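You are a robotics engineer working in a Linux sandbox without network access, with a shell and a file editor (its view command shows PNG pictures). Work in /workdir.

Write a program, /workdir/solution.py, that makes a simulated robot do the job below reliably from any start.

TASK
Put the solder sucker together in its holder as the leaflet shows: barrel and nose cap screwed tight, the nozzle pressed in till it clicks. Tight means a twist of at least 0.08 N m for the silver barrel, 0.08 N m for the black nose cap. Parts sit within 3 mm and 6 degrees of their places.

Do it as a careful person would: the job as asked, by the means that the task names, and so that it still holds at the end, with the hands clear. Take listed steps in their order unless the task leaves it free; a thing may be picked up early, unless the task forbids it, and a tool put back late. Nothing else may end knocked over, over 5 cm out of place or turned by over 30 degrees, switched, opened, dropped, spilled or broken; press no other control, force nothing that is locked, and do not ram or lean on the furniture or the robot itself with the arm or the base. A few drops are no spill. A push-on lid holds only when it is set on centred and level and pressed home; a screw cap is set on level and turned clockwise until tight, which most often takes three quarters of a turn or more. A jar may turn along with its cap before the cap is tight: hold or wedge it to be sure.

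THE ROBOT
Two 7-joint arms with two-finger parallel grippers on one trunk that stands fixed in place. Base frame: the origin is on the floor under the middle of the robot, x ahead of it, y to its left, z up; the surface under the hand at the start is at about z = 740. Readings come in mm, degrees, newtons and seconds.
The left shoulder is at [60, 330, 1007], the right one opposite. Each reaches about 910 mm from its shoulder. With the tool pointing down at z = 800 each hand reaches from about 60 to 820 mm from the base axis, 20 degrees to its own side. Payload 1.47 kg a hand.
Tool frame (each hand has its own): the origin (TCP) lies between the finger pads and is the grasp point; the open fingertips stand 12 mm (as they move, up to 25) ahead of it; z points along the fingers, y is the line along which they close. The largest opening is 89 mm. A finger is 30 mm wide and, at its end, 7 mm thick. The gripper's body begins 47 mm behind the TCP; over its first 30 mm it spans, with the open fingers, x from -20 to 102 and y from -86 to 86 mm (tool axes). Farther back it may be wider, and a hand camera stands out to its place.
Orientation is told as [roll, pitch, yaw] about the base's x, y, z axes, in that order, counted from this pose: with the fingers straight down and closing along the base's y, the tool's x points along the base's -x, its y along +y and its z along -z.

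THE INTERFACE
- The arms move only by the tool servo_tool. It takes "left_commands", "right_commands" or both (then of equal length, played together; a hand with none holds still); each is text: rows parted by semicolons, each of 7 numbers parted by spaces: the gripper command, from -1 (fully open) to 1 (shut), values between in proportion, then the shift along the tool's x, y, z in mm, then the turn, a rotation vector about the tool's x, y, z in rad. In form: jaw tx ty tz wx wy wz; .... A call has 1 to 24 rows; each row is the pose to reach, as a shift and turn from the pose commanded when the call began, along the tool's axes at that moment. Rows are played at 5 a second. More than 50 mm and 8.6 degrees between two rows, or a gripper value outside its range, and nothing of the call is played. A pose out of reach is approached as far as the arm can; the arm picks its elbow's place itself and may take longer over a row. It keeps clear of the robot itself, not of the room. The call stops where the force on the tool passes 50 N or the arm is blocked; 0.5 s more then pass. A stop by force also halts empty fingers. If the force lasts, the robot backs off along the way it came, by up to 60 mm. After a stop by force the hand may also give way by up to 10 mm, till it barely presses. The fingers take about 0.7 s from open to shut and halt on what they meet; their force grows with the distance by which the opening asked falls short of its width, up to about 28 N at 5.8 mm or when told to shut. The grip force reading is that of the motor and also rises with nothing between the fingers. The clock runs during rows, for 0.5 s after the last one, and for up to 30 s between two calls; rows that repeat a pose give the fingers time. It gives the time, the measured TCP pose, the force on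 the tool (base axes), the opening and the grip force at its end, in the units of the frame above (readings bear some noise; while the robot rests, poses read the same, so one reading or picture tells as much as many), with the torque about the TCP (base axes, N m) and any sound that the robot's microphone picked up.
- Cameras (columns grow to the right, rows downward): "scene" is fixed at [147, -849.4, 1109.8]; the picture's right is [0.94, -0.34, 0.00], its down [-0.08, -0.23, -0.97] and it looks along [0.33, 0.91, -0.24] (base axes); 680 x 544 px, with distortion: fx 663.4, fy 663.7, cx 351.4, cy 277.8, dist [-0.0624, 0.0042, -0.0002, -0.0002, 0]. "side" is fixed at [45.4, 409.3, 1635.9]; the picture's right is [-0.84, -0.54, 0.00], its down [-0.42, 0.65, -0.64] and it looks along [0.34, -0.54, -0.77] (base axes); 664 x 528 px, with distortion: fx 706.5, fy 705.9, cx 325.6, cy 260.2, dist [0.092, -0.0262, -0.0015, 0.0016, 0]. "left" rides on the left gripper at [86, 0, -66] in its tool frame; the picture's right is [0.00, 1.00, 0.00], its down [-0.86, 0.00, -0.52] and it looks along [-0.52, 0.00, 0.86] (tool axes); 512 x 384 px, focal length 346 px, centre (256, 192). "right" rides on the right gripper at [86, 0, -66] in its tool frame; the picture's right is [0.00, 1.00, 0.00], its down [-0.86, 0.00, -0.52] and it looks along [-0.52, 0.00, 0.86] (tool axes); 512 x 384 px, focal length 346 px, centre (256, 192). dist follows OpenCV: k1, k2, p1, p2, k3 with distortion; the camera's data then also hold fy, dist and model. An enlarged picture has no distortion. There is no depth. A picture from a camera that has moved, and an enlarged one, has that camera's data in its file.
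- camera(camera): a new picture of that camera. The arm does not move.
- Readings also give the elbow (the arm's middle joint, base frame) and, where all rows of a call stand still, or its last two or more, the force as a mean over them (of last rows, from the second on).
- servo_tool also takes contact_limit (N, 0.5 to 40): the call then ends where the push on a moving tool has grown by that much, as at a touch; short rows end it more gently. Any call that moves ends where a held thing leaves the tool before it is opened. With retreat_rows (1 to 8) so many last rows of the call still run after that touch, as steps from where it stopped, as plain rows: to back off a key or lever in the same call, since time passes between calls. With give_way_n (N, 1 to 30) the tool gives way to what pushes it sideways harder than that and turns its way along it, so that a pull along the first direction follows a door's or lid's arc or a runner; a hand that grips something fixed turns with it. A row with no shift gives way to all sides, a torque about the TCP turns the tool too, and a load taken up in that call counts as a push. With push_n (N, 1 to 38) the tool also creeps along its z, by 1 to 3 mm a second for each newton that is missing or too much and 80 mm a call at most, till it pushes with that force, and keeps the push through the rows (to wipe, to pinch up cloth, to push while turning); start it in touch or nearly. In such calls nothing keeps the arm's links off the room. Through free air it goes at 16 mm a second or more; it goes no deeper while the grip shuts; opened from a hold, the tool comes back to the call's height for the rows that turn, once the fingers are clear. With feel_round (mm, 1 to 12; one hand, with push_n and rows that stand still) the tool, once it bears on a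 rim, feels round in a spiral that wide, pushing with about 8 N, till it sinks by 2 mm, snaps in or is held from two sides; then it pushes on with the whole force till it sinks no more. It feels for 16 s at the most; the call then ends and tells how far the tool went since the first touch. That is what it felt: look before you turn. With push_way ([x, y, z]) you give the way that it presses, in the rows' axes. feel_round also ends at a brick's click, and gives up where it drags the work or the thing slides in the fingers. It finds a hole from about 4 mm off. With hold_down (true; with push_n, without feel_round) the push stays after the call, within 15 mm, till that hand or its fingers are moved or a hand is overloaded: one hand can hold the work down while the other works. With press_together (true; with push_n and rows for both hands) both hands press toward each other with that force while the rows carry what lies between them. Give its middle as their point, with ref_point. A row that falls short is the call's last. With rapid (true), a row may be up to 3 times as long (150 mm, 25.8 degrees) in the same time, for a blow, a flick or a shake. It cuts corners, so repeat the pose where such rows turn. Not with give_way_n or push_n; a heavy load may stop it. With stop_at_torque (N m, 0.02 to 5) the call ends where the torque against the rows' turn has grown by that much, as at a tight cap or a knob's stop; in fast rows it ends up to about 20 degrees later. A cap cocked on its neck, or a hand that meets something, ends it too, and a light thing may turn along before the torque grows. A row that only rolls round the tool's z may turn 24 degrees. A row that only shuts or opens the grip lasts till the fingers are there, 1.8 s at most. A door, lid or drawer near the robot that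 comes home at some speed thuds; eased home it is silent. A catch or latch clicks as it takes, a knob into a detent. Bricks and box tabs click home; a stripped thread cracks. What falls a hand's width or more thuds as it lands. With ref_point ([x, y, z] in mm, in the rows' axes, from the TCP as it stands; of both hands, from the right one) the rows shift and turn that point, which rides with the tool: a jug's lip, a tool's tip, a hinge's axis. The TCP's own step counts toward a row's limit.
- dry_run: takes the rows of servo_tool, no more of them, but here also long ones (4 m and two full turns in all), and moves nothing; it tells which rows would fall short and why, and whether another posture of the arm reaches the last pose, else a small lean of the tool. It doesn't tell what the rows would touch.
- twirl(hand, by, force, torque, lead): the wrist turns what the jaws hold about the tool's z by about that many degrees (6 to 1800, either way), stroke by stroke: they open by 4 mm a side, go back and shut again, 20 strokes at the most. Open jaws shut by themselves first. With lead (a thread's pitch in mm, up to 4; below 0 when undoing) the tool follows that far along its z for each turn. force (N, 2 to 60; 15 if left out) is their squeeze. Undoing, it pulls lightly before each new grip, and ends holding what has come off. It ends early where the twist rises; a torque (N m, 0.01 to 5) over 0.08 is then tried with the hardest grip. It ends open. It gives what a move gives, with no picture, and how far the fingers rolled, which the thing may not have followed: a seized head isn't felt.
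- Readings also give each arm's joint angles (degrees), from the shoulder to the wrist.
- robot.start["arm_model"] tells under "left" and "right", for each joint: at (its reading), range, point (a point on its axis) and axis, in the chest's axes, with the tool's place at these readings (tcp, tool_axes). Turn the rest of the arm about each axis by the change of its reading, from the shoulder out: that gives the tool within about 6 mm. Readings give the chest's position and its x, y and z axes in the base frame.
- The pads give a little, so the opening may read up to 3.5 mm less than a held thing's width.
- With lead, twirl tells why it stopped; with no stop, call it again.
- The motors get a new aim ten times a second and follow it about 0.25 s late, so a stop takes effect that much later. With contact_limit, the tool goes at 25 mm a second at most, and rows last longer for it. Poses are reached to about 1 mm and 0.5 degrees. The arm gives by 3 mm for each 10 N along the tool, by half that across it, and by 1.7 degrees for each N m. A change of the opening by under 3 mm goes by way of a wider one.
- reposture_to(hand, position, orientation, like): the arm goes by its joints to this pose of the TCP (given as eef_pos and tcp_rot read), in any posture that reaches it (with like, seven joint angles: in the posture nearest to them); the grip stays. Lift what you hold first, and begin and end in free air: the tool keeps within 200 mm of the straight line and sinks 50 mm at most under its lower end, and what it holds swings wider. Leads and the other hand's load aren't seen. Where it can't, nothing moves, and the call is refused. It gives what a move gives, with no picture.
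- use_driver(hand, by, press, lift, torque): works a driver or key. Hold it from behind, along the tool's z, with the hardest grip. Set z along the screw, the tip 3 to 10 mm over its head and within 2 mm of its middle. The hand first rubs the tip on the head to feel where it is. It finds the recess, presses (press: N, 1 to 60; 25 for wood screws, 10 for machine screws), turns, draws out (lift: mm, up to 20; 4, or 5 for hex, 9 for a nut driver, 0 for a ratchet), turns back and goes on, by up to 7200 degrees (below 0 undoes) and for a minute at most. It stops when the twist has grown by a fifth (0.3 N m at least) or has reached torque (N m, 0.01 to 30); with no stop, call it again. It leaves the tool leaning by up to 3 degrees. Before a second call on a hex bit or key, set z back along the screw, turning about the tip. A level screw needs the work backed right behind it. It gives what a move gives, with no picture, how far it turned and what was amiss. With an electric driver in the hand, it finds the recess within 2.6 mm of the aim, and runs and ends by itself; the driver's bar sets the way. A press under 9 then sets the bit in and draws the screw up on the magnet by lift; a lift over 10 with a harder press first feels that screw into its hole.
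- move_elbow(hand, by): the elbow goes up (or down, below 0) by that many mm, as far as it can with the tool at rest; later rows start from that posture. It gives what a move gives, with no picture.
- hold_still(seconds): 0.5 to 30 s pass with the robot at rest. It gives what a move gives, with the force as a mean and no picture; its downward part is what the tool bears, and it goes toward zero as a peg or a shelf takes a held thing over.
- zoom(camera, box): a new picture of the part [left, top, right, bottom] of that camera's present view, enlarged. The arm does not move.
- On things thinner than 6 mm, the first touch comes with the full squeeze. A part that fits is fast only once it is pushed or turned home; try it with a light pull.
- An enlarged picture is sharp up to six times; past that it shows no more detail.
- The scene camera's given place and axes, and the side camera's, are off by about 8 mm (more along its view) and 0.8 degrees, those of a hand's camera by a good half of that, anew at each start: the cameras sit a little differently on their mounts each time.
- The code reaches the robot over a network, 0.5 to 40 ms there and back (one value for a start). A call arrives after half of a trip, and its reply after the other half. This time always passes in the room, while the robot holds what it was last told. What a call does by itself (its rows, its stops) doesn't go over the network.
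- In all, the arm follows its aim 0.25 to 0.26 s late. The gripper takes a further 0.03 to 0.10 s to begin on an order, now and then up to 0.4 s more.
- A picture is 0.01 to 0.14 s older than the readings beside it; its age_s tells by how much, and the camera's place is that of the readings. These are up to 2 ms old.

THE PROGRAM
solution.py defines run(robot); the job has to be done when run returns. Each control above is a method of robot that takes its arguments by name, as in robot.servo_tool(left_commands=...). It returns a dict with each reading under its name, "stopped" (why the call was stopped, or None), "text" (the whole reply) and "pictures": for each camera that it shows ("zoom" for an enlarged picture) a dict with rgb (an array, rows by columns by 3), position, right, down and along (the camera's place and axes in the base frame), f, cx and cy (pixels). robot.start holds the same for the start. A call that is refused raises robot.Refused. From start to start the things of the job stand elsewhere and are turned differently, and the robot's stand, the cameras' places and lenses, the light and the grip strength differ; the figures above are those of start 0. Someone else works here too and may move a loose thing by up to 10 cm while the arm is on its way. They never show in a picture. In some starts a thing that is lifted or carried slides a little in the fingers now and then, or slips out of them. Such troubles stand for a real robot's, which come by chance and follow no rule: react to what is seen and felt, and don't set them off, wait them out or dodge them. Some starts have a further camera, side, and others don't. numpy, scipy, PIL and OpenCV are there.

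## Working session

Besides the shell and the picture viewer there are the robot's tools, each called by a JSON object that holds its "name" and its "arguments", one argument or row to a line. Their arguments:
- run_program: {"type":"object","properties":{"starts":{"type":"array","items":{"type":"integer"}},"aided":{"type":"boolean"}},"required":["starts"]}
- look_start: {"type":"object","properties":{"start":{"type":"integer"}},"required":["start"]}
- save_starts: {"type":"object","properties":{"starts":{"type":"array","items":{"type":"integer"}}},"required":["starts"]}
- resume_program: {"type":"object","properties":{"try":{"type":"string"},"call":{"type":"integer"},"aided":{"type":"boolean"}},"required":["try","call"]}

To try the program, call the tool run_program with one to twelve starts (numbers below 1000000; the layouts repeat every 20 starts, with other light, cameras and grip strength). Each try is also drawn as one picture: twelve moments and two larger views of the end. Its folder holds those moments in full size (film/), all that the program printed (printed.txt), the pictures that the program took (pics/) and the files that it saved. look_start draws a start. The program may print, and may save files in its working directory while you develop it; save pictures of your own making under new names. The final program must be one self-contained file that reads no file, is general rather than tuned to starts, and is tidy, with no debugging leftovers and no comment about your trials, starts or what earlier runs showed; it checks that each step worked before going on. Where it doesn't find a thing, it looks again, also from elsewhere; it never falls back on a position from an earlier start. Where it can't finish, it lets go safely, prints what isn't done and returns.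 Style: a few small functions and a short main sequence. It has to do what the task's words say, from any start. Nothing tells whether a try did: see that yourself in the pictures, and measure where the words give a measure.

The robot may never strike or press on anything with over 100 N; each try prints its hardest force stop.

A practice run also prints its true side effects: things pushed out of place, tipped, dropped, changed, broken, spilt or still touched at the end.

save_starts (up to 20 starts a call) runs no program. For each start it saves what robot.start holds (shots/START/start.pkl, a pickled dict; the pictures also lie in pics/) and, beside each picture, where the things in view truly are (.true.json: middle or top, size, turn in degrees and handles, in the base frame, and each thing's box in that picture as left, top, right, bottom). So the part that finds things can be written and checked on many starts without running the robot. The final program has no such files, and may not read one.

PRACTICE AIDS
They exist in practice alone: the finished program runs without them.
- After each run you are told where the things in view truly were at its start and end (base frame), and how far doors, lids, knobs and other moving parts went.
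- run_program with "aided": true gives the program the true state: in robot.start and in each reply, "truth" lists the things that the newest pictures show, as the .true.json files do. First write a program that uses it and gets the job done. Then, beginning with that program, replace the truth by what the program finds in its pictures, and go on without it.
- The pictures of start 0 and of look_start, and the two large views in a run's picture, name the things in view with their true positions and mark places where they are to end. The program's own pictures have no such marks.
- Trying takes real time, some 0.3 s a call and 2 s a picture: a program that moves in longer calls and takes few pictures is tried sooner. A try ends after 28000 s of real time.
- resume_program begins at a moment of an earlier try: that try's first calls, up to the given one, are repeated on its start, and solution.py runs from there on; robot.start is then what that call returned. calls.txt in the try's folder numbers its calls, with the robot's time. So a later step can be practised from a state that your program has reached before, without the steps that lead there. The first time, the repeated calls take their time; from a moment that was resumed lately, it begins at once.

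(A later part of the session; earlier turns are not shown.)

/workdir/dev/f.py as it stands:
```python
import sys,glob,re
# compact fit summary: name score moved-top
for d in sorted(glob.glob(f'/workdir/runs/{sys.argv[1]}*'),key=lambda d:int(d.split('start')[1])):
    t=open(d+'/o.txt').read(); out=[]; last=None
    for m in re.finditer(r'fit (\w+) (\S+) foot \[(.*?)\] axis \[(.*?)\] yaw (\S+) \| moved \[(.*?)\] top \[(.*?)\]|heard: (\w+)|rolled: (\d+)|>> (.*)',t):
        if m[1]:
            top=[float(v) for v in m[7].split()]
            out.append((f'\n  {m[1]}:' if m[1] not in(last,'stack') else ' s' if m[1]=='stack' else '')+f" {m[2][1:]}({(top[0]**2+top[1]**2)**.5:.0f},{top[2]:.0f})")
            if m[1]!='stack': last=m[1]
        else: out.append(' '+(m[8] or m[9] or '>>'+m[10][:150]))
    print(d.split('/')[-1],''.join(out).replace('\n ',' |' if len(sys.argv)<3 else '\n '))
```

{"name": "run_program", "arguments": {
  "starts": [75,77,61,63,64,68,73,78]
}}

```text
start 75: the program ran to its end; ended at 1014 s after 576 calls; force stops 0; side effects: none; picture: runs/020_start75/film.png
truly, at the start (base frame, mm): blue sucker handle middle [560.0, 94.0, 789.0], turned -119.0 degrees; brass piston middle [605.0, 173.0, 783.0], turned -119.0 degrees; steel spring middle [429.0, -31.0, 760.0], turned -87.0 degrees; yellow filter middle [531.0, 205.0, 771.0], turned -83.0 degrees; silver barrel middle [404.0, 43.0, 777.0], turned -89.0 degrees; black nose cap middle [493.0, 175.0, 774.0], turned -74.0 degrees; white nozzle middle [461.0, 147.0, 774.0], turned -119.0 degrees; sucker parts block middle [535.0, 161.0, 753.0], turned -119.0 degrees; yellow taped transformer middle [375.0, -340.0, 754.0], turned -84.0 degrees; silver heat sink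 middle [495.0, -340.0, 750.0], turned -95.0 degrees; brown flat box left side middle [451.0, -426.0, 741.0], turned to 0.0 degrees (shut 90.0, open 0.0); brown flat box left front ear middle [357.0, -426.0, 741.0], turned to -0.0 degrees (shut 90.0, open 0.0); brown flat box left back ear middle [543.0, -426.0, 741.0], turned to 0.0 degrees (shut 90.0, open 0.0); leaflet middle [802.0, 53.0, 873.0], turned -86.0 degrees
truly, at the end (base frame, mm): blue sucker handle middle [483.0, -50.0, 792.0], turned -90.0 degrees; brass piston middle [485.0, -49.0, 814.0], turned -118.0 degrees; steel spring middle [484.0, -49.0, 872.0], turned -84.0 degrees; yellow filter middle [485.0, -50.0, 897.0], turned -99.0 degrees; silver barrel middle [485.0, -50.0, 866.0], turned -90.0 degrees; black nose cap middle [485.0, -50.0, 903.0], turned -90.0 degrees; white nozzle middle [485.0, -50.0, 919.0], turned -120.0 degrees; yellow taped transformer middle [375.0, -340.0, 754.0], turned -84.0 degrees; silver heat sink middle [495.0, -340.0, 750.0], turned -95.0 degrees; brown flat box left side middle [451.0, -426.0, 741.0], turned to 0.0 degrees (shut 90.0, open 0.0); brown flat box left front ear middle [357.0, -426.0, 741.0], turned to -0.0 degrees (shut 90.0, open 0.0); brown flat box left back ear middle [543.0, -426.0, 741.0], turned to 0.0 degrees (shut 90.0, open 0.0); brown flat box middle [452.0, -540.0, 741.0], turned -90.0 degrees; brown flat box front wall middle [360.0, -540.0, 741.0], turned to -0.0 degrees (shut 90.0, open 0.0); brown flat box wall top middle [334.0, -540.0, 741.0], turned to -0.0 degrees (shut 90.0, open 0.0); brown flat box back wall middle [543.0, -540.0, 741.0], turned to -0.0 degrees (shut 90.0, open 0.0)
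truly, parts that move: brown flat box left side turns from 90 (shut) to 0 (open) degrees: 0 at the start, 0 to 0 on the way, 0 at the end; brown flat box left front ear turns from 90 (shut) to 0 (open) degrees: -0 at the start, -0 to -0 on the way, -0 at the end; brown flat box left back ear turns from 90 (shut) to 0 (open) degrees: 0 at the start, 0 to 0 on the way, 0 at the end; brown flat box front wall turns from 90 (shut) to 0 (open) degrees: -0 at the start, -0 to -0 on the way, -0 at the end; brown flat box wall top turns from 90 (shut) to 0 (open) degrees: -0 at the start, -0 to -0 on the way, -0 at the end; brown flat box left lid wing turns from 90 (shut) to 0 (open) degrees: 0 at the start, 0 to 0 on the way, 0 at the end; brown flat box back wall turns from 90 (shut) to 0 (open) degrees: -0 at the start, -0 to -0 on the way, -0 at the end

start 77: the program ran to its end; ended at 990 s after 559 calls; force stops 0; side effects: none; picture: runs/020_start77/film.png
truly, at the start (base frame, mm): blue sucker handle middle [602.0, 59.0, 789.0], turned -91.0 degrees; brass piston middle [605.0, 149.0, 783.0], turned -91.0 degrees; steel spring middle [436.0, -50.0, 760.0], turned -83.0 degrees; yellow filter middle [561.0, 47.0, 771.0], turned -147.0 degrees; silver barrel middle [683.0, 45.0, 777.0], turned -163.0 degrees; black nose cap middle [508.0, 144.0, 774.0], turned 95.0 degrees; white nozzle middle [490.0, 59.0, 774.0], turned -91.0 degrees; yellow taped transformer middle [425.0, -340.0, 754.0], turned -84.0 degrees; silver heat sink middle [545.0, -340.0, 750.0], turned -95.0 degrees; brown flat box left front ear middle [407.0, -426.0, 741.0], turned to -0.0 degrees (shut 90.0, open 0.0); brown flat box left side middle [501.0, -426.0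, 741.0], turned to 0.0 degrees (shut 90.0, open 0.0); sucker parts block middle [549.0, 106.0, 753.0], turned -91.0 degrees; brown flat box left back ear middle [593.0, -426.0, 741.0], turned to 0.0 degrees (shut 90.0, open 0.0)
truly, at the end (base frame, mm): blue sucker handle middle [534.0, -50.0, 792.0], turned -91.0 degrees; brass piston middle [534.0, -50.0, 814.0], turned -92.0 degrees; steel spring middle [535.0, -49.0, 872.0], turned -69.0 degrees; yellow filter middle [535.0, -50.0, 897.0], turned -145.0 degrees; silver barrel middle [535.0, -50.0, 866.0], turned -165.0 degrees; black nose cap middle [535.0, -50.0, 903.0], turned 96.0 degrees; white nozzle middle [535.0, -50.0, 919.0], turned -91.0 degrees; yellow taped transformer middle [425.0, -340.0, 754.0], turned -84.0 degrees; brown flat box left front ear middle [407.0, -426.0, 741.0], turned to -0.0 degrees (shut 90.0, open 0.0); silver heat sink middle [545.0, -340.0, 750.0], turned -95.0 degrees; brown flat box left side middle [501.0, -426.0, 741.0], turned to 0.0 degrees (shut 90.0, open 0.0); brown flat box left back ear middle [593.0, -426.0, 741.0], turned to 0.0 degrees (shut 90.0, open 0.0); brown flat box front wall middle [410.0, -540.0, 741.0], turned to -0.0 degrees (shut 90.0, open 0.0); brown flat box wall top middle [384.0, -540.0, 741.0], turned to -0.0 degrees (shut 90.0, open 0.0); brown flat box inner wall middle [358.0, -540.0, 741.0], turned to 0.0 degrees (shut 90.0, open 0.0); brown flat box middle [502.0, -540.0, 741.0], turned -90.0 degrees
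truly, parts that move: brown flat box left front ear turns from 90 (shut) to 0 (open) degrees: -0 at the start, -0 to -0 on the way, -0 at the end; brown flat box left side turns from 90 (shut) to 0 (open) degrees: 0 at the start, 0 to 0 on the way, 0 at the end; brown flat box left back ear turns from 90 (shut) to 0 (open) degrees: 0 at the start, 0 to 0 on the way, 0 at the end; brown flat box front wall turns from 90 (shut) to 0 (open) degrees: -0 at the start, -0 to -0 on the way, -0 at the end; brown flat box wall top turns from 90 (shut) to 0 (open) degrees: -0 at the start, -0 to -0 on the way, -0 at the end; brown flat box inner wall turns from 90 (shut) to 0 (open) degrees: 0 at the start, 0 to 0 on the way, 0 at the end; brown flat box left lid wing turns from 90 (shut) to 0 (open) degrees: 0 at the start, 0 to 0 on the way, 0 at the end

start 61: the program ran to its end; ended at 971 s after 552 calls; force stops 0; side effects: none; picture: runs/020_start61/film.png
truly, at the start (base frame, mm): blue sucker handle middle [485.0, 59.0, 789.0], turned -99.0 degrees; brass piston middle [500.0, 148.0, 783.0], turned -99.0 degrees; steel spring middle [362.0, -85.0, 760.0], turned 89.0 degrees; yellow filter middle [388.0, 169.0, 771.0], turned -99.0 degrees; silver barrel middle [552.0, 148.0, 777.0], turned -176.0 degrees; black nose cap middle [381.0, 121.0, 774.0], turned -99.0 degrees; white nozzle middle [373.0, 74.0, 774.0], turned -99.0 degrees; sucker parts block middle [438.0, 112.0, 753.0], turned -99.0 degrees; leaflet middle [706.0, -19.0, 873.0], turned -99.0 degrees; silver heat sink middle [445.0, -340.0, 750.0], turned -95.0 degrees; yellow taped transformer middle [325.0, -340.0, 754.0], turned -84.0 degrees; brown flat box left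 side middle [401.0, -426.0, 741.0], turned to 0.0 degrees (shut 90.0, open 0.0); brown flat box left back ear middle [492.0, -426.0, 741.0], turned to 0.0 degrees (shut 90.0, open 0.0); brown flat box left front ear middle [307.0, -426.0, 741.0], turned to -0.0 degrees (shut 90.0, open 0.0); brown flat box left lid wing middle [582.0, -436.0, 741.0], turned to 0.0 degrees (shut 90.0, open 0.0)
truly, at the end (base frame, mm): blue sucker handle middle [434.0, -50.0, 792.0], turned -92.0 degrees; brass piston middle [435.0, -51.0, 814.0], turned -97.0 degrees; steel spring middle [435.0, -50.0, 872.0], turned 106.0 degrees; yellow filter middle [435.0, -50.0, 897.0], turned -27.0 degrees; silver barrel middle [435.0, -50.0, 866.0], turned -176.0 degrees; black nose cap middle [435.0, -50.0, 903.0], turned -129.0 degrees; white nozzle middle [435.0, -50.0, 919.0], turned -99.0 degrees; silver heat sink middle [445.0, -340.0, 750.0], turned -95.0 degrees; yellow taped transformer middle [325.0, -340.0, 754.0], turned -84.0 degrees; brown flat box left side middle [401.0, -426.0, 741.0], turned to 0.0 degrees (shut 90.0, open 0.0); brown flat box left back ear middle [492.0, -426.0, 741.0], turned to 0.0 degrees (shut 90.0, open 0.0); brown flat box left front ear middle [307.0, -426.0, 741.0], turned to -0.0 degrees (shut 90.0, open 0.0); brown flat box left lid wing middle [582.0, -436.0, 741.0], turned to 0.0 degrees (shut 90.0, open 0.0); brown flat box middle [401.0, -540.0, 741.0], turned -90.0 degrees; brown flat box back wall middle [493.0, -540.0, 741.0], turned to -0.0 degrees (shut 90.0, open 0.0); brown flat box front wall middle [310.0, -540.0, 741.0], turned to -0.0 degrees (shut 90.0, open 0.0)
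truly, parts that move: brown flat box left side turns from 90 (shut) to 0 (open) degrees: 0 at the start, 0 to 0 on the way, 0 at the end; brown flat box left back ear turns from 90 (shut) to 0 (open) degrees: 0 at the start, 0 to 0 on the way, 0 at the end; brown flat box left front ear turns from 90 (shut) to 0 (open) degrees: -0 at the start, -0 to -0 on the way, -0 at the end; brown flat box left lid wing turns from 90 (shut) to 0 (open) degrees: 0 at the start, 0 to 0 on the way, 0 at the end; brown flat box back wall turns from 90 (shut) to 0 (open) degrees: -0 at the start, -0 to -0 on the way, -0 at the end; brown flat box front wall turns from 90 (shut) to 0 (open) degrees: -0 at the start, -0 to -0 on the way, -0 at the end

start 63: the program ran to its end; ended at 926 s after 638 calls; force stops 0; side effects: none; picture: runs/020_start63/film.png
truly, at the start (base frame, mm): blue sucker handle middle [559.0, 71.0, 789.0], turned -88.0 degrees; brass piston middle [557.0, 161.0, 783.0], turned -88.0 degrees; steel spring middle [378.0, 102.0, 760.0], turned -175.0 degrees; yellow filter middle [525.0, 150.0, 771.0], turned -110.0 degrees; silver barrel middle [493.0, 225.0, 777.0], turned 142.0 degrees; black nose cap middle [506.0, 56.0, 774.0], turned 1.0 degrees; white nozzle middle [446.0, 65.0, 774.0], turned -88.0 degrees; silver heat sink middle [495.0, -290.0, 750.0], turned -95.0 degrees; yellow taped transformer middle [375.0, -290.0, 754.0], turned -84.0 degrees; sucker parts block middle [503.0, 115.0, 753.0], turned -88.0 degrees; brown flat box left side middle [451.0, -376.0, 741.0], turned to 0.0 degrees (shut 90.0, open 0.0); brown flat box left back ear middle [542.0, -376.0, 741.0], turned to 0.0 degrees (shut 90.0, open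 0.0); brown flat box left front ear middle [357.0, -376.0, 741.0], turned to -0.0 degrees (shut 90.0, open 0.0); leaflet middle [807.0, -4.0, 873.0], turned -90.0 degrees; brown flat box left lid wing middle [632.0, -386.0, 741.0], turned to 0.0 degrees (shut 90.0, open 0.0)
truly, at the end (base frame, mm): blue sucker handle middle [529.0, 67.0, 786.0], turned -84.0 degrees; brass piston middle [557.0, 161.0, 783.0], turned -88.0 degrees; steel spring middle [378.0, 102.0, 760.0], turned -175.0 degrees; yellow filter middle [525.0, 150.0, 771.0], turned -110.0 degrees; silver barrel middle [493.0, 225.0, 777.0], turned 142.0 degrees; black nose cap middle [506.0, 56.0, 774.0], turned 1.0 degrees; white nozzle middle [446.0, 65.0, 774.0], turned -88.0 degrees; yellow taped transformer middle [375.0, -290.0, 754.0], turned -84.0 degrees; brown flat box left side middle [451.0, -376.0, 741.0], turned to 0.0 degrees (shut 90.0, open 0.0); silver heat sink middle [495.0, -290.0, 750.0], turned -95.0 degrees; brown flat box left front ear middle [357.0, -376.0, 741.0], turned to -0.0 degrees (shut 90.0, open 0.0); brown flat box left back ear middle [542.0, -376.0, 741.0], turned to 0.0 degrees (shut 90.0, open 0.0); brown flat box middle [451.0, -490.0, 741.0], turned -90.0 degrees; brown flat box front wall middle [360.0, -490.0, 741.0], turned to -0.0 degrees (shut 90.0, open 0.0); brown flat box wall top middle [334.0, -490.0, 741.0], turned to -0.0 degrees (shut 90.0, open 0.0); brown flat box back wall middle [543.0, -490.0, 741.0], turned to -0.0 degrees (shut 90.0, open 0.0)
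truly, parts that move: brown flat box left side turns from 90 (shut) to 0 (open) degrees: 0 at the start, 0 to 0 on the way, 0 at the end; brown flat box left back ear turns from 90 (shut) to 0 (open) degrees: 0 at the start, 0 to 0 on the way, 0 at the end; brown flat box left front ear turns from 90 (shut) to 0 (open) degrees: -0 at the start, -0 to -0 on the way, -0 at the end; brown flat box left lid wing turns from 90 (shut) to 0 (open) degrees: 0 at the start, 0 to 0 on the way, 0 at the end; brown flat box front wall turns from 90 (shut) to 0 (open) degrees: -0 at the start, -0 to -0 on the way, -0 at the end; brown flat box wall top turns from 90 (shut) to 0 (open) degrees: -0 at the start, -0 to -0 on the way, -0 at the end; brown flat box back wall turns from 90 (shut) to 0 (open) degrees: -0 at the start, -0 to -0 on the way, -0 at the end; brown flat box inner wall turns from 90 (shut) to 0 (open) degrees: 0 at the start, 0 to 0 on the way, 0 at the end
Trying again: the handle does not go in
Trying again: the handle was not found
Trying again: the handle was not found
Trying again: the handle was not found
Trying again: the handle was not found
Not put in: handle, piston, barrel, spring, filter, cap, nozzle; the handle could not be put in

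start 64: the program ran to its end; ended at 1043 s after 611 calls; force stops 0; side effects: none; picture: runs/020_start64/film.png
truly, at the start (base frame, mm): blue sucker handle middle [554.0, 74.0, 789.0], turned -90.0 degrees; brass piston middle [556.0, 165.0, 783.0], turned -90.0 degrees; steel spring middle [594.0, -12.0, 760.0], turned 144.0 degrees; yellow filter middle [430.0, 119.0, 771.0], turned 56.0 degrees; silver barrel middle [313.0, 8.0, 777.0], turned -176.0 degrees; black nose cap middle [513.0, 161.0, 774.0], turned -77.0 degrees; white nozzle middle [442.0, 72.0, 774.0], turned -90.0 degrees; sucker parts block middle [500.0, 120.0, 753.0], turned -90.0 degrees; yellow taped transformer middle [375.0, -340.0, 754.0], turned -84.0 degrees; silver heat sink middle [495.0, -340.0, 750.0], turned -95.0 degrees; brown flat box left side middle [451.0, -426.0, 741.0], turned to 0.0 degrees (shut 90.0, open 0.0); brown flat box left front ear middle [357.0, -426.0, 741.0], turned to -0.0 degrees (shut 90.0, open 0.0); brown flat box left back ear middle [543.0, -426.0, 741.0], turned to 0.0 degrees (shut 90.0, open 0.0); leaflet middle [770.0, 84.0, 873.0], turned -89.0 degrees; brown flat box left lid wing middle [633.0, -436.0, 741.0], turned to 0.0 degrees (shut 90.0, open 0.0); brown flat box middle [452.0, -540.0, 741.0], turned -90.0 degrees
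truly, at the end (base frame, mm): blue sucker handle middle [484.0, -50.0, 792.0], turned -91.0 degrees; brass piston middle [485.0, -49.0, 814.0], turned -90.0 degrees; steel spring middle [486.0, -49.0, 872.0], turned 170.0 degrees; yellow filter middle [485.0, -50.0, 897.0], turned 44.0 degrees; silver barrel middle [485.0, -50.0, 866.0], turned -177.0 degrees; black nose cap middle [485.0, -50.0, 903.0], turned -78.0 degrees; white nozzle middle [485.0, -50.0, 919.0], turned -90.0 degrees; yellow taped transformer middle [375.0, -340.0, 754.0], turned -84.0 degrees; silver heat sink middle [495.0, -340.0, 750.0], turned -95.0 degrees; brown flat box left side middle [451.0, -426.0, 741.0], turned to 0.0 degrees (shut 90.0, open 0.0); brown flat box left front ear middle [357.0, -426.0, 741.0], turned to -0.0 degrees (shut 90.0, open 0.0); brown flat box left back ear middle [543.0, -426.0, 741.0], turned to 0.0 degrees (shut 90.0, open 0.0); brown flat box middle [452.0, -540.0, 741.0], turned -90.0 degrees; brown flat box front wall middle [360.0, -540.0, 741.0], turned to -0.0 degrees (shut 90.0, open 0.0); brown flat box wall top middle [334.0, -540.0, 741.0], turned to -0.0 degrees (shut 90.0, open 0.0); brown flat box back wall middle [543.0, -540.0, 741.0], turned to -0.0 degrees (shut 90.0, open 0.0)
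truly, parts that move: brown flat box left side turns from 90 (shut) to 0 (open) degrees: 0 at the start, 0 to 0 on the way, 0 at the end; brown flat box left front ear turns from 90 (shut) to 0 (open) degrees: -0 at the start, -0 to -0 on the way, -0 at the end; brown flat box left back ear turns from 90 (shut) to 0 (open) degrees: 0 at the start, 0 to 0 on the way, 0 at the end; brown flat box left lid wing turns from 90 (shut) to 0 (open) degrees: 0 at the start, 0 to 0 on the way, 0 at the end; brown flat box front wall turns from 90 (shut) to 0 (open) degrees: -0 at the start, -0 to -0 on the way, -0 at the end; brown flat box wall top turns from 90 (shut) to 0 (open) degrees: -0 at the start, -0 to -0 on the way, -0 at the end; brown flat box back wall turns from 90 (shut) to 0 (open) degrees: -0 at the start, -0 to -0 on the way, -0 at the end
Trying again: the fingers closed to 0.0 mm on the filter

start 68: the program ran to its end; ended at 1061 s after 583 calls; force stops 0; side effects: none; picture: runs/020_start68/film.png
truly, at the start (base frame, mm): blue sucker handle middle [570.0, 128.0, 789.0], turned -88.0 degrees; brass piston middle [567.0, 219.0, 783.0], turned -88.0 degrees; steel spring middle [380.0, -40.0, 760.0], turned 174.0 degrees; yellow filter middle [474.0, 221.0, 771.0], turned -24.0 degrees; silver barrel middle [529.0, 58.0, 777.0], turned -4.0 degrees; black nose cap middle [578.0, 171.0, 774.0], turned 96.0 degrees; white nozzle middle [458.0, 121.0, 774.0], turned -88.0 degrees; sucker parts block middle [514.0, 172.0, 753.0], turned -88.0 degrees; silver heat sink middle [445.0, -290.0, 750.0], turned -95.0 degrees; yellow taped transformer middle [325.0, -290.0, 754.0], turned -84.0 degrees; brown flat box left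 side middle [401.0, -376.0, 741.0], turned to 0.0 degrees (shut 90.0, open 0.0); brown flat box left back ear middle [493.0, -376.0, 741.0], turned to 0.0 degrees (shut 90.0, open 0.0); brown flat box left front ear middle [307.0, -376.0, 741.0], turned to -0.0 degrees (shut 90.0, open 0.0); brown flat box left lid wing middle [582.0, -386.0, 741.0], turned to 0.0 degrees (shut 90.0, open 0.0); leaflet middle [747.0, -14.0, 873.0], turned -87.0 degrees
truly, at the end (base frame, mm): blue sucker handle middle [433.0, 0.0, 792.0], turned -90.0 degrees; brass piston middle [435.0, 1.0, 814.0], turned -89.0 degrees; steel spring middle [435.0, 1.0, 872.0], turned 163.0 degrees; yellow filter middle [436.0, 1.0, 897.0], turned -41.0 degrees; silver barrel middle [435.0, 0.0, 866.0], turned -6.0 degrees; black nose cap middle [435.0, 0.0, 903.0], turned 98.0 degrees; white nozzle middle [435.0, 0.0, 919.0], turned -87.0 degrees; silver heat sink middle [445.0, -290.0, 750.0], turned -95.0 degrees; brown flat box left side middle [401.0, -376.0, 741.0], turned to 0.0 degrees (shut 90.0, open 0.0); brown flat box left back ear middle [493.0, -376.0, 741.0], turned to 0.0 degrees (shut 90.0, open 0.0); yellow taped transformer middle [325.0, -290.0, 754.0], turned -84.0 degrees; brown flat box left front ear middle [307.0, -376.0, 741.0], turned to -0.0 degrees (shut 90.0, open 0.0); brown flat box middle [401.0, -490.0, 741.0], turned -90.0 degrees; brown flat box back wall middle [493.0, -490.0, 741.0], turned to -0.0 degrees (shut 90.0, open 0.0); brown flat box left lid wing middle [582.0, -386.0, 741.0], turned to 0.0 degrees (shut 90.0, open 0.0); brown flat box front wall middle [310.0, -490.0, 741.0], turned to -0.0 degrees (shut 90.0, open 0.0)
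truly, parts that move: brown flat box left side turns from 90 (shut) to 0 (open) degrees: 0 at the start, 0 to 0 on the way, 0 at the end; brown flat box left back ear turns from 90 (shut) to 0 (open) degrees: 0 at the start, 0 to 0 on the way, 0 at the end; brown flat box left front ear turns from 90 (shut) to 0 (open) degrees: -0 at the start, -0 to -0 on the way, -0 at the end; brown flat box left lid wing turns from 90 (shut) to 0 (open) degrees: 0 at the start, 0 to 0 on the way, 0 at the end; brown flat box back wall turns from 90 (shut) to 0 (open) degrees: -0 at the start, -0 to -0 on the way, -0 at the end; brown flat box front wall turns from 90 (shut) to 0 (open) degrees: -0 at the start, -0 to -0 on the way, -0 at the end; brown flat box wall top turns from 90 (shut) to 0 (open) degrees: -0 at the start, -0 to -0 on the way, -0 at the end; brown flat box lid turns from 90 (shut) to 0 (open) degrees: -0 at the start, -0 to -0 on the way, -0 at the end

start 73: the program ran to its end; ended at 964 s after 554 calls; force stops 0; side effects: none; picture: runs/020_start73/film.png
truly, at the start (base frame, mm): blue sucker handle middle [502.0, 60.0, 789.0], turned -94.0 degrees; brass piston middle [509.0, 150.0, 783.0], turned -94.0 degrees; steel spring middle [541.0, -116.0, 760.0], turned -150.0 degrees; yellow filter middle [483.0, 106.0, 771.0], turned -116.0 degrees; silver barrel middle [593.0, 164.0, 777.0], turned 132.0 degrees; black nose cap middle [393.0, 113.0, 774.0], turned -94.0 degrees; white nozzle middle [390.0, 65.0, 774.0], turned -94.0 degrees; sucker parts block middle [451.0, 109.0, 753.0], turned -94.0 degrees; yellow taped transformer middle [375.0, -340.0, 754.0], turned -84.0 degrees; silver heat sink middle [495.0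, -340.0, 750.0], turned -95.0 degrees; leaflet middle [719.0, -86.0, 873.0], turned -90.0 degrees; brown flat box left side middle [451.0, -426.0, 741.0], turned to 0.0 degrees (shut 90.0, open 0.0); brown flat box left front ear middle [357.0, -426.0, 741.0], turned to -0.0 degrees (shut 90.0, open 0.0); brown flat box left back ear middle [543.0, -426.0, 741.0], turned to 0.0 degrees (shut 90.0, open 0.0)
truly, at the end (base frame, mm): blue sucker handle middle [483.0, -50.0, 792.0], turned -92.0 degrees; brass piston middle [485.0, -49.0, 814.0], turned -95.0 degrees; steel spring middle [486.0, -51.0, 872.0], turned -150.0 degrees; yellow filter middle [485.0, -50.0, 897.0], turned -114.0 degrees; silver barrel middle [485.0, -50.0, 866.0], turned 130.0 degrees; black nose cap middle [485.0, -50.0, 903.0], turned -138.0 degrees; white nozzle middle [485.0, -50.0, 919.0], turned -94.0 degrees; yellow taped transformer middle [375.0, -340.0, 754.0], turned -84.0 degrees; silver heat sink middle [495.0, -340.0, 750.0], turned -95.0 degrees; brown flat box left side middle [451.0, -426.0, 741.0], turned to 0.0 degrees (shut 90.0, open 0.0); brown flat box left front ear middle [357.0, -426.0, 741.0], turned to -0.0 degrees (shut 90.0, open 0.0); brown flat box left back ear middle [543.0, -426.0, 741.0], turned to 0.0 degrees (shut 90.0, open 0.0); brown flat box middle [452.0, -540.0, 741.0], turned -90.0 degrees; brown flat box front wall middle [360.0, -540.0, 741.0], turned to -0.0 degrees (shut 90.0, open 0.0); brown flat box wall top middle [334.0, -540.0, 741.0], turned to -0.0 degrees (shut 90.0, open 0.0); brown flat box back wall middle [543.0, -540.0, 741.0], turned to -0.0 degrees (shut 90.0, open 0.0)
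truly, parts that move: brown flat box left side turns from 90 (shut) to 0 (open) degrees: 0 at the start, 0 to 0 on the way, 0 at the end; brown flat box left front ear turns from 90 (shut) to 0 (open) degrees: -0 at the start, -0 to -0 on the way, -0 at the end; brown flat box left back ear turns from 90 (shut) to 0 (open) degrees: 0 at the start, 0 to 0 on the way, 0 at the end; brown flat box front wall turns from 90 (shut) to 0 (open) degrees: -0 at the start, -0 to -0 on the way, -0 at the end; brown flat box wall top turns from 90 (shut) to 0 (open) degrees: -0 at the start, -0 to -0 on the way, -0 at the end; brown flat box back wall turns from 90 (shut) to 0 (open) degrees: -0 at the start, -0 to -0 on the way, -0 at the end; brown flat box left lid wing turns from 90 (shut) to 0 (open) degrees: 0 at the start, 0 to 0 on the way, 0 at the end

start 78: the program ran to its end; ended at 939 s after 547 calls; force stops 0; side effects: none; picture: runs/020_start78/film.png
truly, at the start (base frame, mm): blue sucker handle middle [505.0, -84.0, 789.0], turned -78.0 degrees; brass piston middle [486.0, 5.0, 783.0], turned -78.0 degrees; steel spring middle [279.0, -128.0, 760.0], turned -110.0 degrees; yellow filter middle [373.0, -64.0, 771.0], turned 37.0 degrees; silver barrel middle [565.0, -110.0, 777.0], turned 112.0 degrees; black nose cap middle [434.0, -102.0, 774.0], turned -75.0 degrees; white nozzle middle [395.0, -110.0, 774.0], turned -78.0 degrees; leaflet middle [722.0, -74.0, 873.0], turned -86.0 degrees; sucker parts block middle [442.0, -50.0, 753.0], turned -78.0 degrees; yellow taped transformer middle [325.0, -490.0, 754.0], turned -84.0 degrees; silver heat sink middle [445.0, -490.0, 750.0], turned -95.0 degrees
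truly, at the end (base frame, mm): blue sucker handle middle [434.0, -200.0, 792.0], turned -92.0 degrees; brass piston middle [435.0, -199.0, 814.0], turned -79.0 degrees; steel spring middle [435.0, -200.0, 872.0], turned -97.0 degrees; yellow filter middle [435.0, -199.0, 897.0], turned 40.0 degrees; silver barrel middle [435.0, -200.0, 866.0], turned 110.0 degrees; black nose cap middle [435.0, -200.0, 903.0], turned -74.0 degrees; white nozzle middle [435.0, -200.0, 919.0], turned -78.0 degrees; silver heat sink middle [445.0, -490.0, 750.0], turned -95.0 degrees; yellow taped transformer middle [325.0, -490.0, 754.0], turned -84.0 degrees; brown flat box left side middle [402.0, -576.0, 741.0], turned to 0.0 degrees (shut 90.0, open 0.0); brown flat box left back ear middle [493.0, -576.0, 741.0], turned to 0.0 degrees (shut 90.0, open 0.0); brown flat box left front ear middle [307.0, -576.0, 741.0], turned to -0.0 degrees (shut 90.0, open 0.0)
truly, parts that move: brown flat box left side turns from 90 (shut) to 0 (open) degrees: 0 at the start, 0 to 0 on the way, 0 at the end; brown flat box left back ear turns from 90 (shut) to 0 (open) degrees: 0 at the start, 0 to 0 on the way, 0 at the end; brown flat box left front ear turns from 90 (shut) to 0 (open) degrees: -0 at the start, -0 to -0 on the way, -0 at the end; brown flat box left lid wing turns from 90 (shut) to 0 (open) degrees: 0 at the start, 0 to 0 on the way, 0 at the end
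```

```bash
cd /workdir/dev; python f.py 020 | cut -c1-900; grep -v '^\[' ../runs/020_start63/o.txt | cut -c1-200 | head -40
```

```text
020_start61  | holder: .36(1,-0) | handle: .05(0,3) .41(0,-0) .36(0,1) .40(0,0) | piston: .17(1,-8) .42(1,-0) .47(0,-0) s .37(1,0) .37(1,-0) | barrel: .08(1,2) .47(1,-0) .44(0,1) s .38(0,1) 1092 .52(1,-0) s .21(2,-1) | spring: .41(1,0) .33(1,-1) s .45(1,-0) s .24(0,-4) s .28(1,1) | filter: .46(1,0) .39(0,-0) s .45(0,0) s .36(1,-0) | cap: .08(2,-1) .51(1,0) .47(0,-1) s .45(0,-0) 1091 .44(0,0) | nozzle: .04(1,1) .43(1,1) .29(0,-1) s .48(0,0) snap .44(0,0)
020_start63  | holder: .40(1,-0) | handle: .05(0,-1) .42(0,0) .36(1,1) .37(0,0) .35(0,-0) >>Trying again: the handle does not go in .04(0,-1) .01(4,-0) .08(3,0) .07(7,0) .06(13,0) >>Trying again: the handle was not found .05(0,-0) .09(4,0) .01(2,0) .08(7,0) .03(7,0) >>Trying again: the handle was not found .05(1,-1) .09(4,0) .00(2,0) .06(6,-0) .09(4,-0) >>Trying again: the handle was not found .05(0,-0) .09(3,0) .02(4,-0) .08(2,0) .01(5,0) >>Trying again: the handle was not found >>Not put in: handle, piston, barrel, spring, filter, cap, nozzle; the handle could not be put in
020_start64  | holder: .38(2,0) | handle: .05(1,-2) .39(0,0) .37(1,1) .40(1,-0) | piston: .07(0,-1) .40(1,-0) .48(1,0) s .39(1,-0) .40(1,0) | barrel: .10(1,-1) .55(1,0) .48(0,0) s .37(1,0) 1085 .48(1,-0) s .22(2,-3) | spring: .38(1,0) .29(0,0) s .43(2,-0) s .53(1,3) s .29(1,1) | filter: .47(1,-0) >>Trying again: the fingers closed to 0.0 mm on the filter s .27(1,1) .48(0,-0) .40(1,1) s .47(0,0) s .38(2,-0) | cap: .10(2,-7) .49(1,0) .40(0,-0) s .47(0,0) 1092 .43(0,-0) | nozzle: .05(1,-3) .40(1,-0) .24(0,0) s .51(0,-0) snap .40(0,1)
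020_start68  | holder: .39(1,0) | handle: .04(0,-2) .41(0,-0) .34(1,1) .40(0,0) | piston: .08(1,-0) .33(1,-0) .49(1,0) s .38(0,0) .39(1,-0) | barrel: .09(1,0) .45(0,-0) .51(1,0) s .36(1,0) 1084 .47(1,-0) s .20(2,-3) | spring: .41(0,0) .33(1,0) s .45(1,-0) s .24(0,1) s .30(1,1) | filter: .16(5,0) .49(1,-0) .30(1,0) s .47(0,-0) s .39(1,-0) | cap: .12(3,-6) .47(1,-1) .39(1,1) s .48(0,0) 950 147 .44(0,0) | nozzle: .04(1,1) .37(0,0) .22(0,-0) s .48(1,0) snap .43(0,0)
020_start73  | holder: .39(2,0) | handle: .03(0,-2) .43(0,-0) .36(0,1) .38(0,0) | piston: .08(0,0) .43(1,-0) .50(1,1) s .37(1,0) .37(0,-0) | barrel: .07(0,-1) .47(1,-1) .48(0,1) s .37(0,0) 1102 .50(1,-1) s .20(3,1) | spring: .40(2,0) .33(1,0) s .45(1,-0) s .57(1,3) s .30(2,1) | filter: .49(1,-0) .37(1,0) s .45(0,0) s .34(2,1) | cap: .07(1,-3) .49(1,1) .40(0,-0) s .46(0,0) 1091 .39(1,-0) | nozzle: .05(2,-0) .42(1,1) .31(1,-1) s .49(0,0) snap .45(0,0)
020_start75  | holder: .38(1,-0) | handle: .04(0,-2) .40(0,0) .36(1,1) .41(0,1) | piston: .09(1,0) .42(3,-0) .46(1,0) s .34(1,0) .42(1,-0) | barrel: .08(0,0) .46(2,-0) .50(1,1) s .38(1,0) 1085 .50(1,-1) s .20(2,4) | spring: .40(1,0) .37(1,0) s .49(1,-0) s .52(0,2) s .27(1,1) | filter: .15(3,0) .48(1,0) .40(1,0) s .45(1,-0) s .36(1,1) | cap: .09(1,-5) .41(1,0) .39(1,-0) s .47(1,-0) 1085 .44(0,0) | nozzle: .04(0,1) .37(1,-0) .26(1,1) s .49(0,1) snap .42(1,0)
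020_start77  | holder: .38(1,0) | handle: .05(1,3) .41(0,-0) .36(1,1) .38(0,-0) | piston: .18(1,-8) .41(1,-0) .53(1,0) s .40(0,0) .45(1,-0) | barrel: .09(2,1) .43(1,-0) .49(1,0) s .40(1,-0) 1093 .47(1,-0) s .20(2,-1) | spring: .43(1,0) .31(0,0) s .44(1,0) s .30(0,-5) s .19(1,-0) | filter: .51(1,-0) .38(1,-0) s .44(0,-0) s .36(1,1) | cap: .12(2,-5) .47(1,1) .39(1,-1) s .45(0,0) 1085 .45(0,-0) | nozzle: .03(1,-4) .47(0,0) .28(0,0) s .48(0,0) snap .43(0,-0)
020_start78  | holder: .38(1,0) | handle: .05(0,-2) .40(0,0) .34(2,2) .40(1,-0) | piston: .06(0,-1) .45(2,-1) .44(0,1) s .38(1,0) .37(1,0) | barrel: .11(1,4) .46(0,-0) .48(1,1) s .37(0,0) 1091 .45(1,-1) s .23(2,-2) | spring: .42(1,-0) .36(0,0) s .45(1,-0) s .52(0,2) s .28(1,-0) | filter: .44(0,0) .32(1,0) s .46(0,0) s .38(1,1) | cap: .07(1,-1) .43(0,0) .42(0,0) s .43(0,-0) 1091 .42(0,-0) | nozzle: .03(1,1) .44(1,0) .27(0,1) s .48(0,0) snap .41(0,1)
  search nozzle [(0.18, 444, 72, 760), (0.11, 472, -2, 760), (0.1, 474, 27, 760), (0.1, 500, -2, 760)]
  calib left [444.5  72.  788. ] [446.17  65.27 787.82] [-2.67 -3.89  0.84]
  calib right [446.17  65.27 787.82] [446.21  65.42 788.02] [-1.23 -4.18  4.44]
  search holder [(0.37, 485, 0, 740), (0.11, 485, 18, 740), (0.11, 510, 88, 740), (0.1, 406, 64, 740)]
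  fit holder 0.40 foot [484.54  -0.32 739.81] axis [0. 0.] yaw -0.6 | moved [-0.46 -0.32 -0.19] top [-0.46 -0.32 -0.19] pics [1, 2, 3]
  search handle [(0.27, 560, 70, 745), (0.04, 384, -256, 745), (0.03, 728, -80, 745), (0.03, 546, 52, 745)]
  search piston [(0.28, 557, 160, 745), (0.12, 520, 154, 745), (0.1, 396, -264, 745), (0.07, 396, -246, 745)]
  search barrel [(0.35, 492, 225, 740), (0.23, 490, 224, 766), (0.17, 498, 81, 766), (0.16, 560, 70, 766)]
  search spring [(0.33, 378, 102, 740), (0.19, 382, 106, 766), (0.07, 446, 66, 740), (0.07, 446, 63, 766)]
  search filter [(0.36, 524, 150, 766), (0.12, 386, -286, 740), (0.11, 570, 183, 766), (0.11, 532, 154, 740)]
  search cap [(0.45, 508, 57, 766), (0.17, 510, 62, 740), (0.16, 722, -78, 766), (0.14, 479, -8, 766)]
  search nozzle [(0.15, 444, 63, 760), (0.1, 472, 0, 760), (0.09, 500, 0, 760), (0.09, 704, -192, 760)]
  loose {'handle': [560, 70, 745], 'piston': [557, 160, 745], 'barrel': [492, 225, 740], 'spring': [378, 102, 740], 'filter': [524, 150, 766], 'cap': [508, 57, 766], 'nozzle': [444, 63, 760]}
  NEG handle
  fit handle 0.05 foot [483.51   0.13 746.68] axis [ 0.69 -0.31] yaw -1.5 | moved [-1.03  0.44 -0.83] top [ 0.03 -0.02 -0.84] pics [4, 5]
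  NEG result inf
  fit handle 0.42 foot [559.81  70.8  744.86] axis [-0.11  0.21] yaw 2.2 | moved [0.04 0.08 0.03] top [-0.04  0.03  0.03] pics [6, 7]
  fit handle 0.36 foot [484.46  -0.97 797.93] axis [-0.13  0.92] yaw -6.3 | moved [ 0.25 -0.32  1.27] top [0.02 0.91 1.26] pics [8, 9, 10]
#295 t408.8 servo_tool right n3 {'contact_limit': 3} -> [558.9, 71.4, 851.8] [-0.4, -0.5, 2.6] F[0.5, 0.1, 1.2] T[0.03, 0.0, 0.0] gap 20.6 26.1 stopped in row 1 (right hand): the force on the tool cha
  search handle [(0.06, 500, 60, 745), (0.05, 384, -256, 745), (0.03, 728, -80, 745), (0.02, 378, -282, 745)]
  search piston [(0.28, 557, 160, 745), (0.1, 515, 153, 745), (0.1, 396, -264, 745), (0.08, 396, -246, 745)]
  search barrel [(0.33, 492, 225, 740), (0.24, 490, 224, 766), (0.15, 498, 129, 766), (0.15, 510, 112, 766)]
  search spring [(0.29, 378, 102, 740), (0.2, 382, 106, 766), (0.07, 446, 66, 740), (0.07, 446, 64, 766)]
  search filter [(0.35, 526, 150, 766), (0.12, 386, -286, 740), (0.11, 572, 183, 766), (0.11, 389, -274, 766)]
  search cap [(0.16, 510, 63, 740), (0.15, 722, -78, 766), (0.13, 479, -8, 766), (0.13, 527, 153, 740)]
  search nozzle [(0.13, 444, 63, 760), (0.09, 472, 0, 760), (0.09, 704, -202, 760), (0.09, 504, -278, 760)]
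  loose {'handle': [384, -256, 745], 'piston': [557, 160, 745], 'barrel': [492, 225, 740], 'spring': [378, 102, 740], 'filter': [526, 150, 766], 'cap': [510, 63, 740], 'nozzle': [444, 63, 760]}
  NEG handle
  fit handle 0.04 foot [484.64   0.12 746.64] axis [-0.21 -0.17] yaw -2.5 | moved [ 0.1   0.44 -0.87] top [-0.23  0.18 -0.87] pics [17, 18]
  NEG result inf
  fit handle 0.01 foot [ 385.2  -261.31  744.99] axis [-0.13  0.44] yaw 0.0 | moved [ 0.7  -4.81 -0.01] top [ 0.5  -4.13 -0.01] pics [19, 20]
  fit handle 0.08 foot [501.81  63.07 745.07] axis [-0.37 -0.09] yaw -0.0 | moved [1.81 3.07 0.07] top [1.25 2.94 0.07] pics [21, 22]
#366 t524.8 servo_tool right n11 {} -> [727.1, -79.0, 885.0] [0.2, -0.1, -56.7] F[0.4, 0.1, -0.8] T[0.01, -0.02, 0.04] gap 89.0 0.1 
  fit handle 0.07 foot [721.21 -78.3  745.13] axis [0.19 0.11] yaw -0.0 | moved [-6.79  1.2   0.13] top [-6.5   1.37  0.13] pics [23, 24]
#369 t528.9 servo_tool right n7 {} -> [725.5, -79.9, 897.9] [0.6, -0.1, 0.0] F[0.2, -0.1, 0.0] T[0.01, 0.04, 0.01] gap 89.0 0.2 
  fit handle 0.06 foot [ 366.04 -281.52  745.09] axis [-0.07 -0.22] yaw -0.0 | moved [-12.46   0.48   0.09] top [-12.56   0.14   0.09] pics [25, 26]
>> Trying again: the handle was not found
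  search handle [(0.06, 500, 60, 745), (0.04, 384, -256, 745), (0.04, 728, -80, 745), (0.02, 377, -273, 745)]
  search piston [(0.26, 557, 160, 745), (0.11, 396, -264, 745), (0.1, 514, 154, 745), (0.08, 396, -246, 745)]
  search barrel [(0.33, 492, 225, 740), (0.24, 490, 224, 766), (0.16, 510, 112, 766), (0.15, 498, 126, 766)]
```

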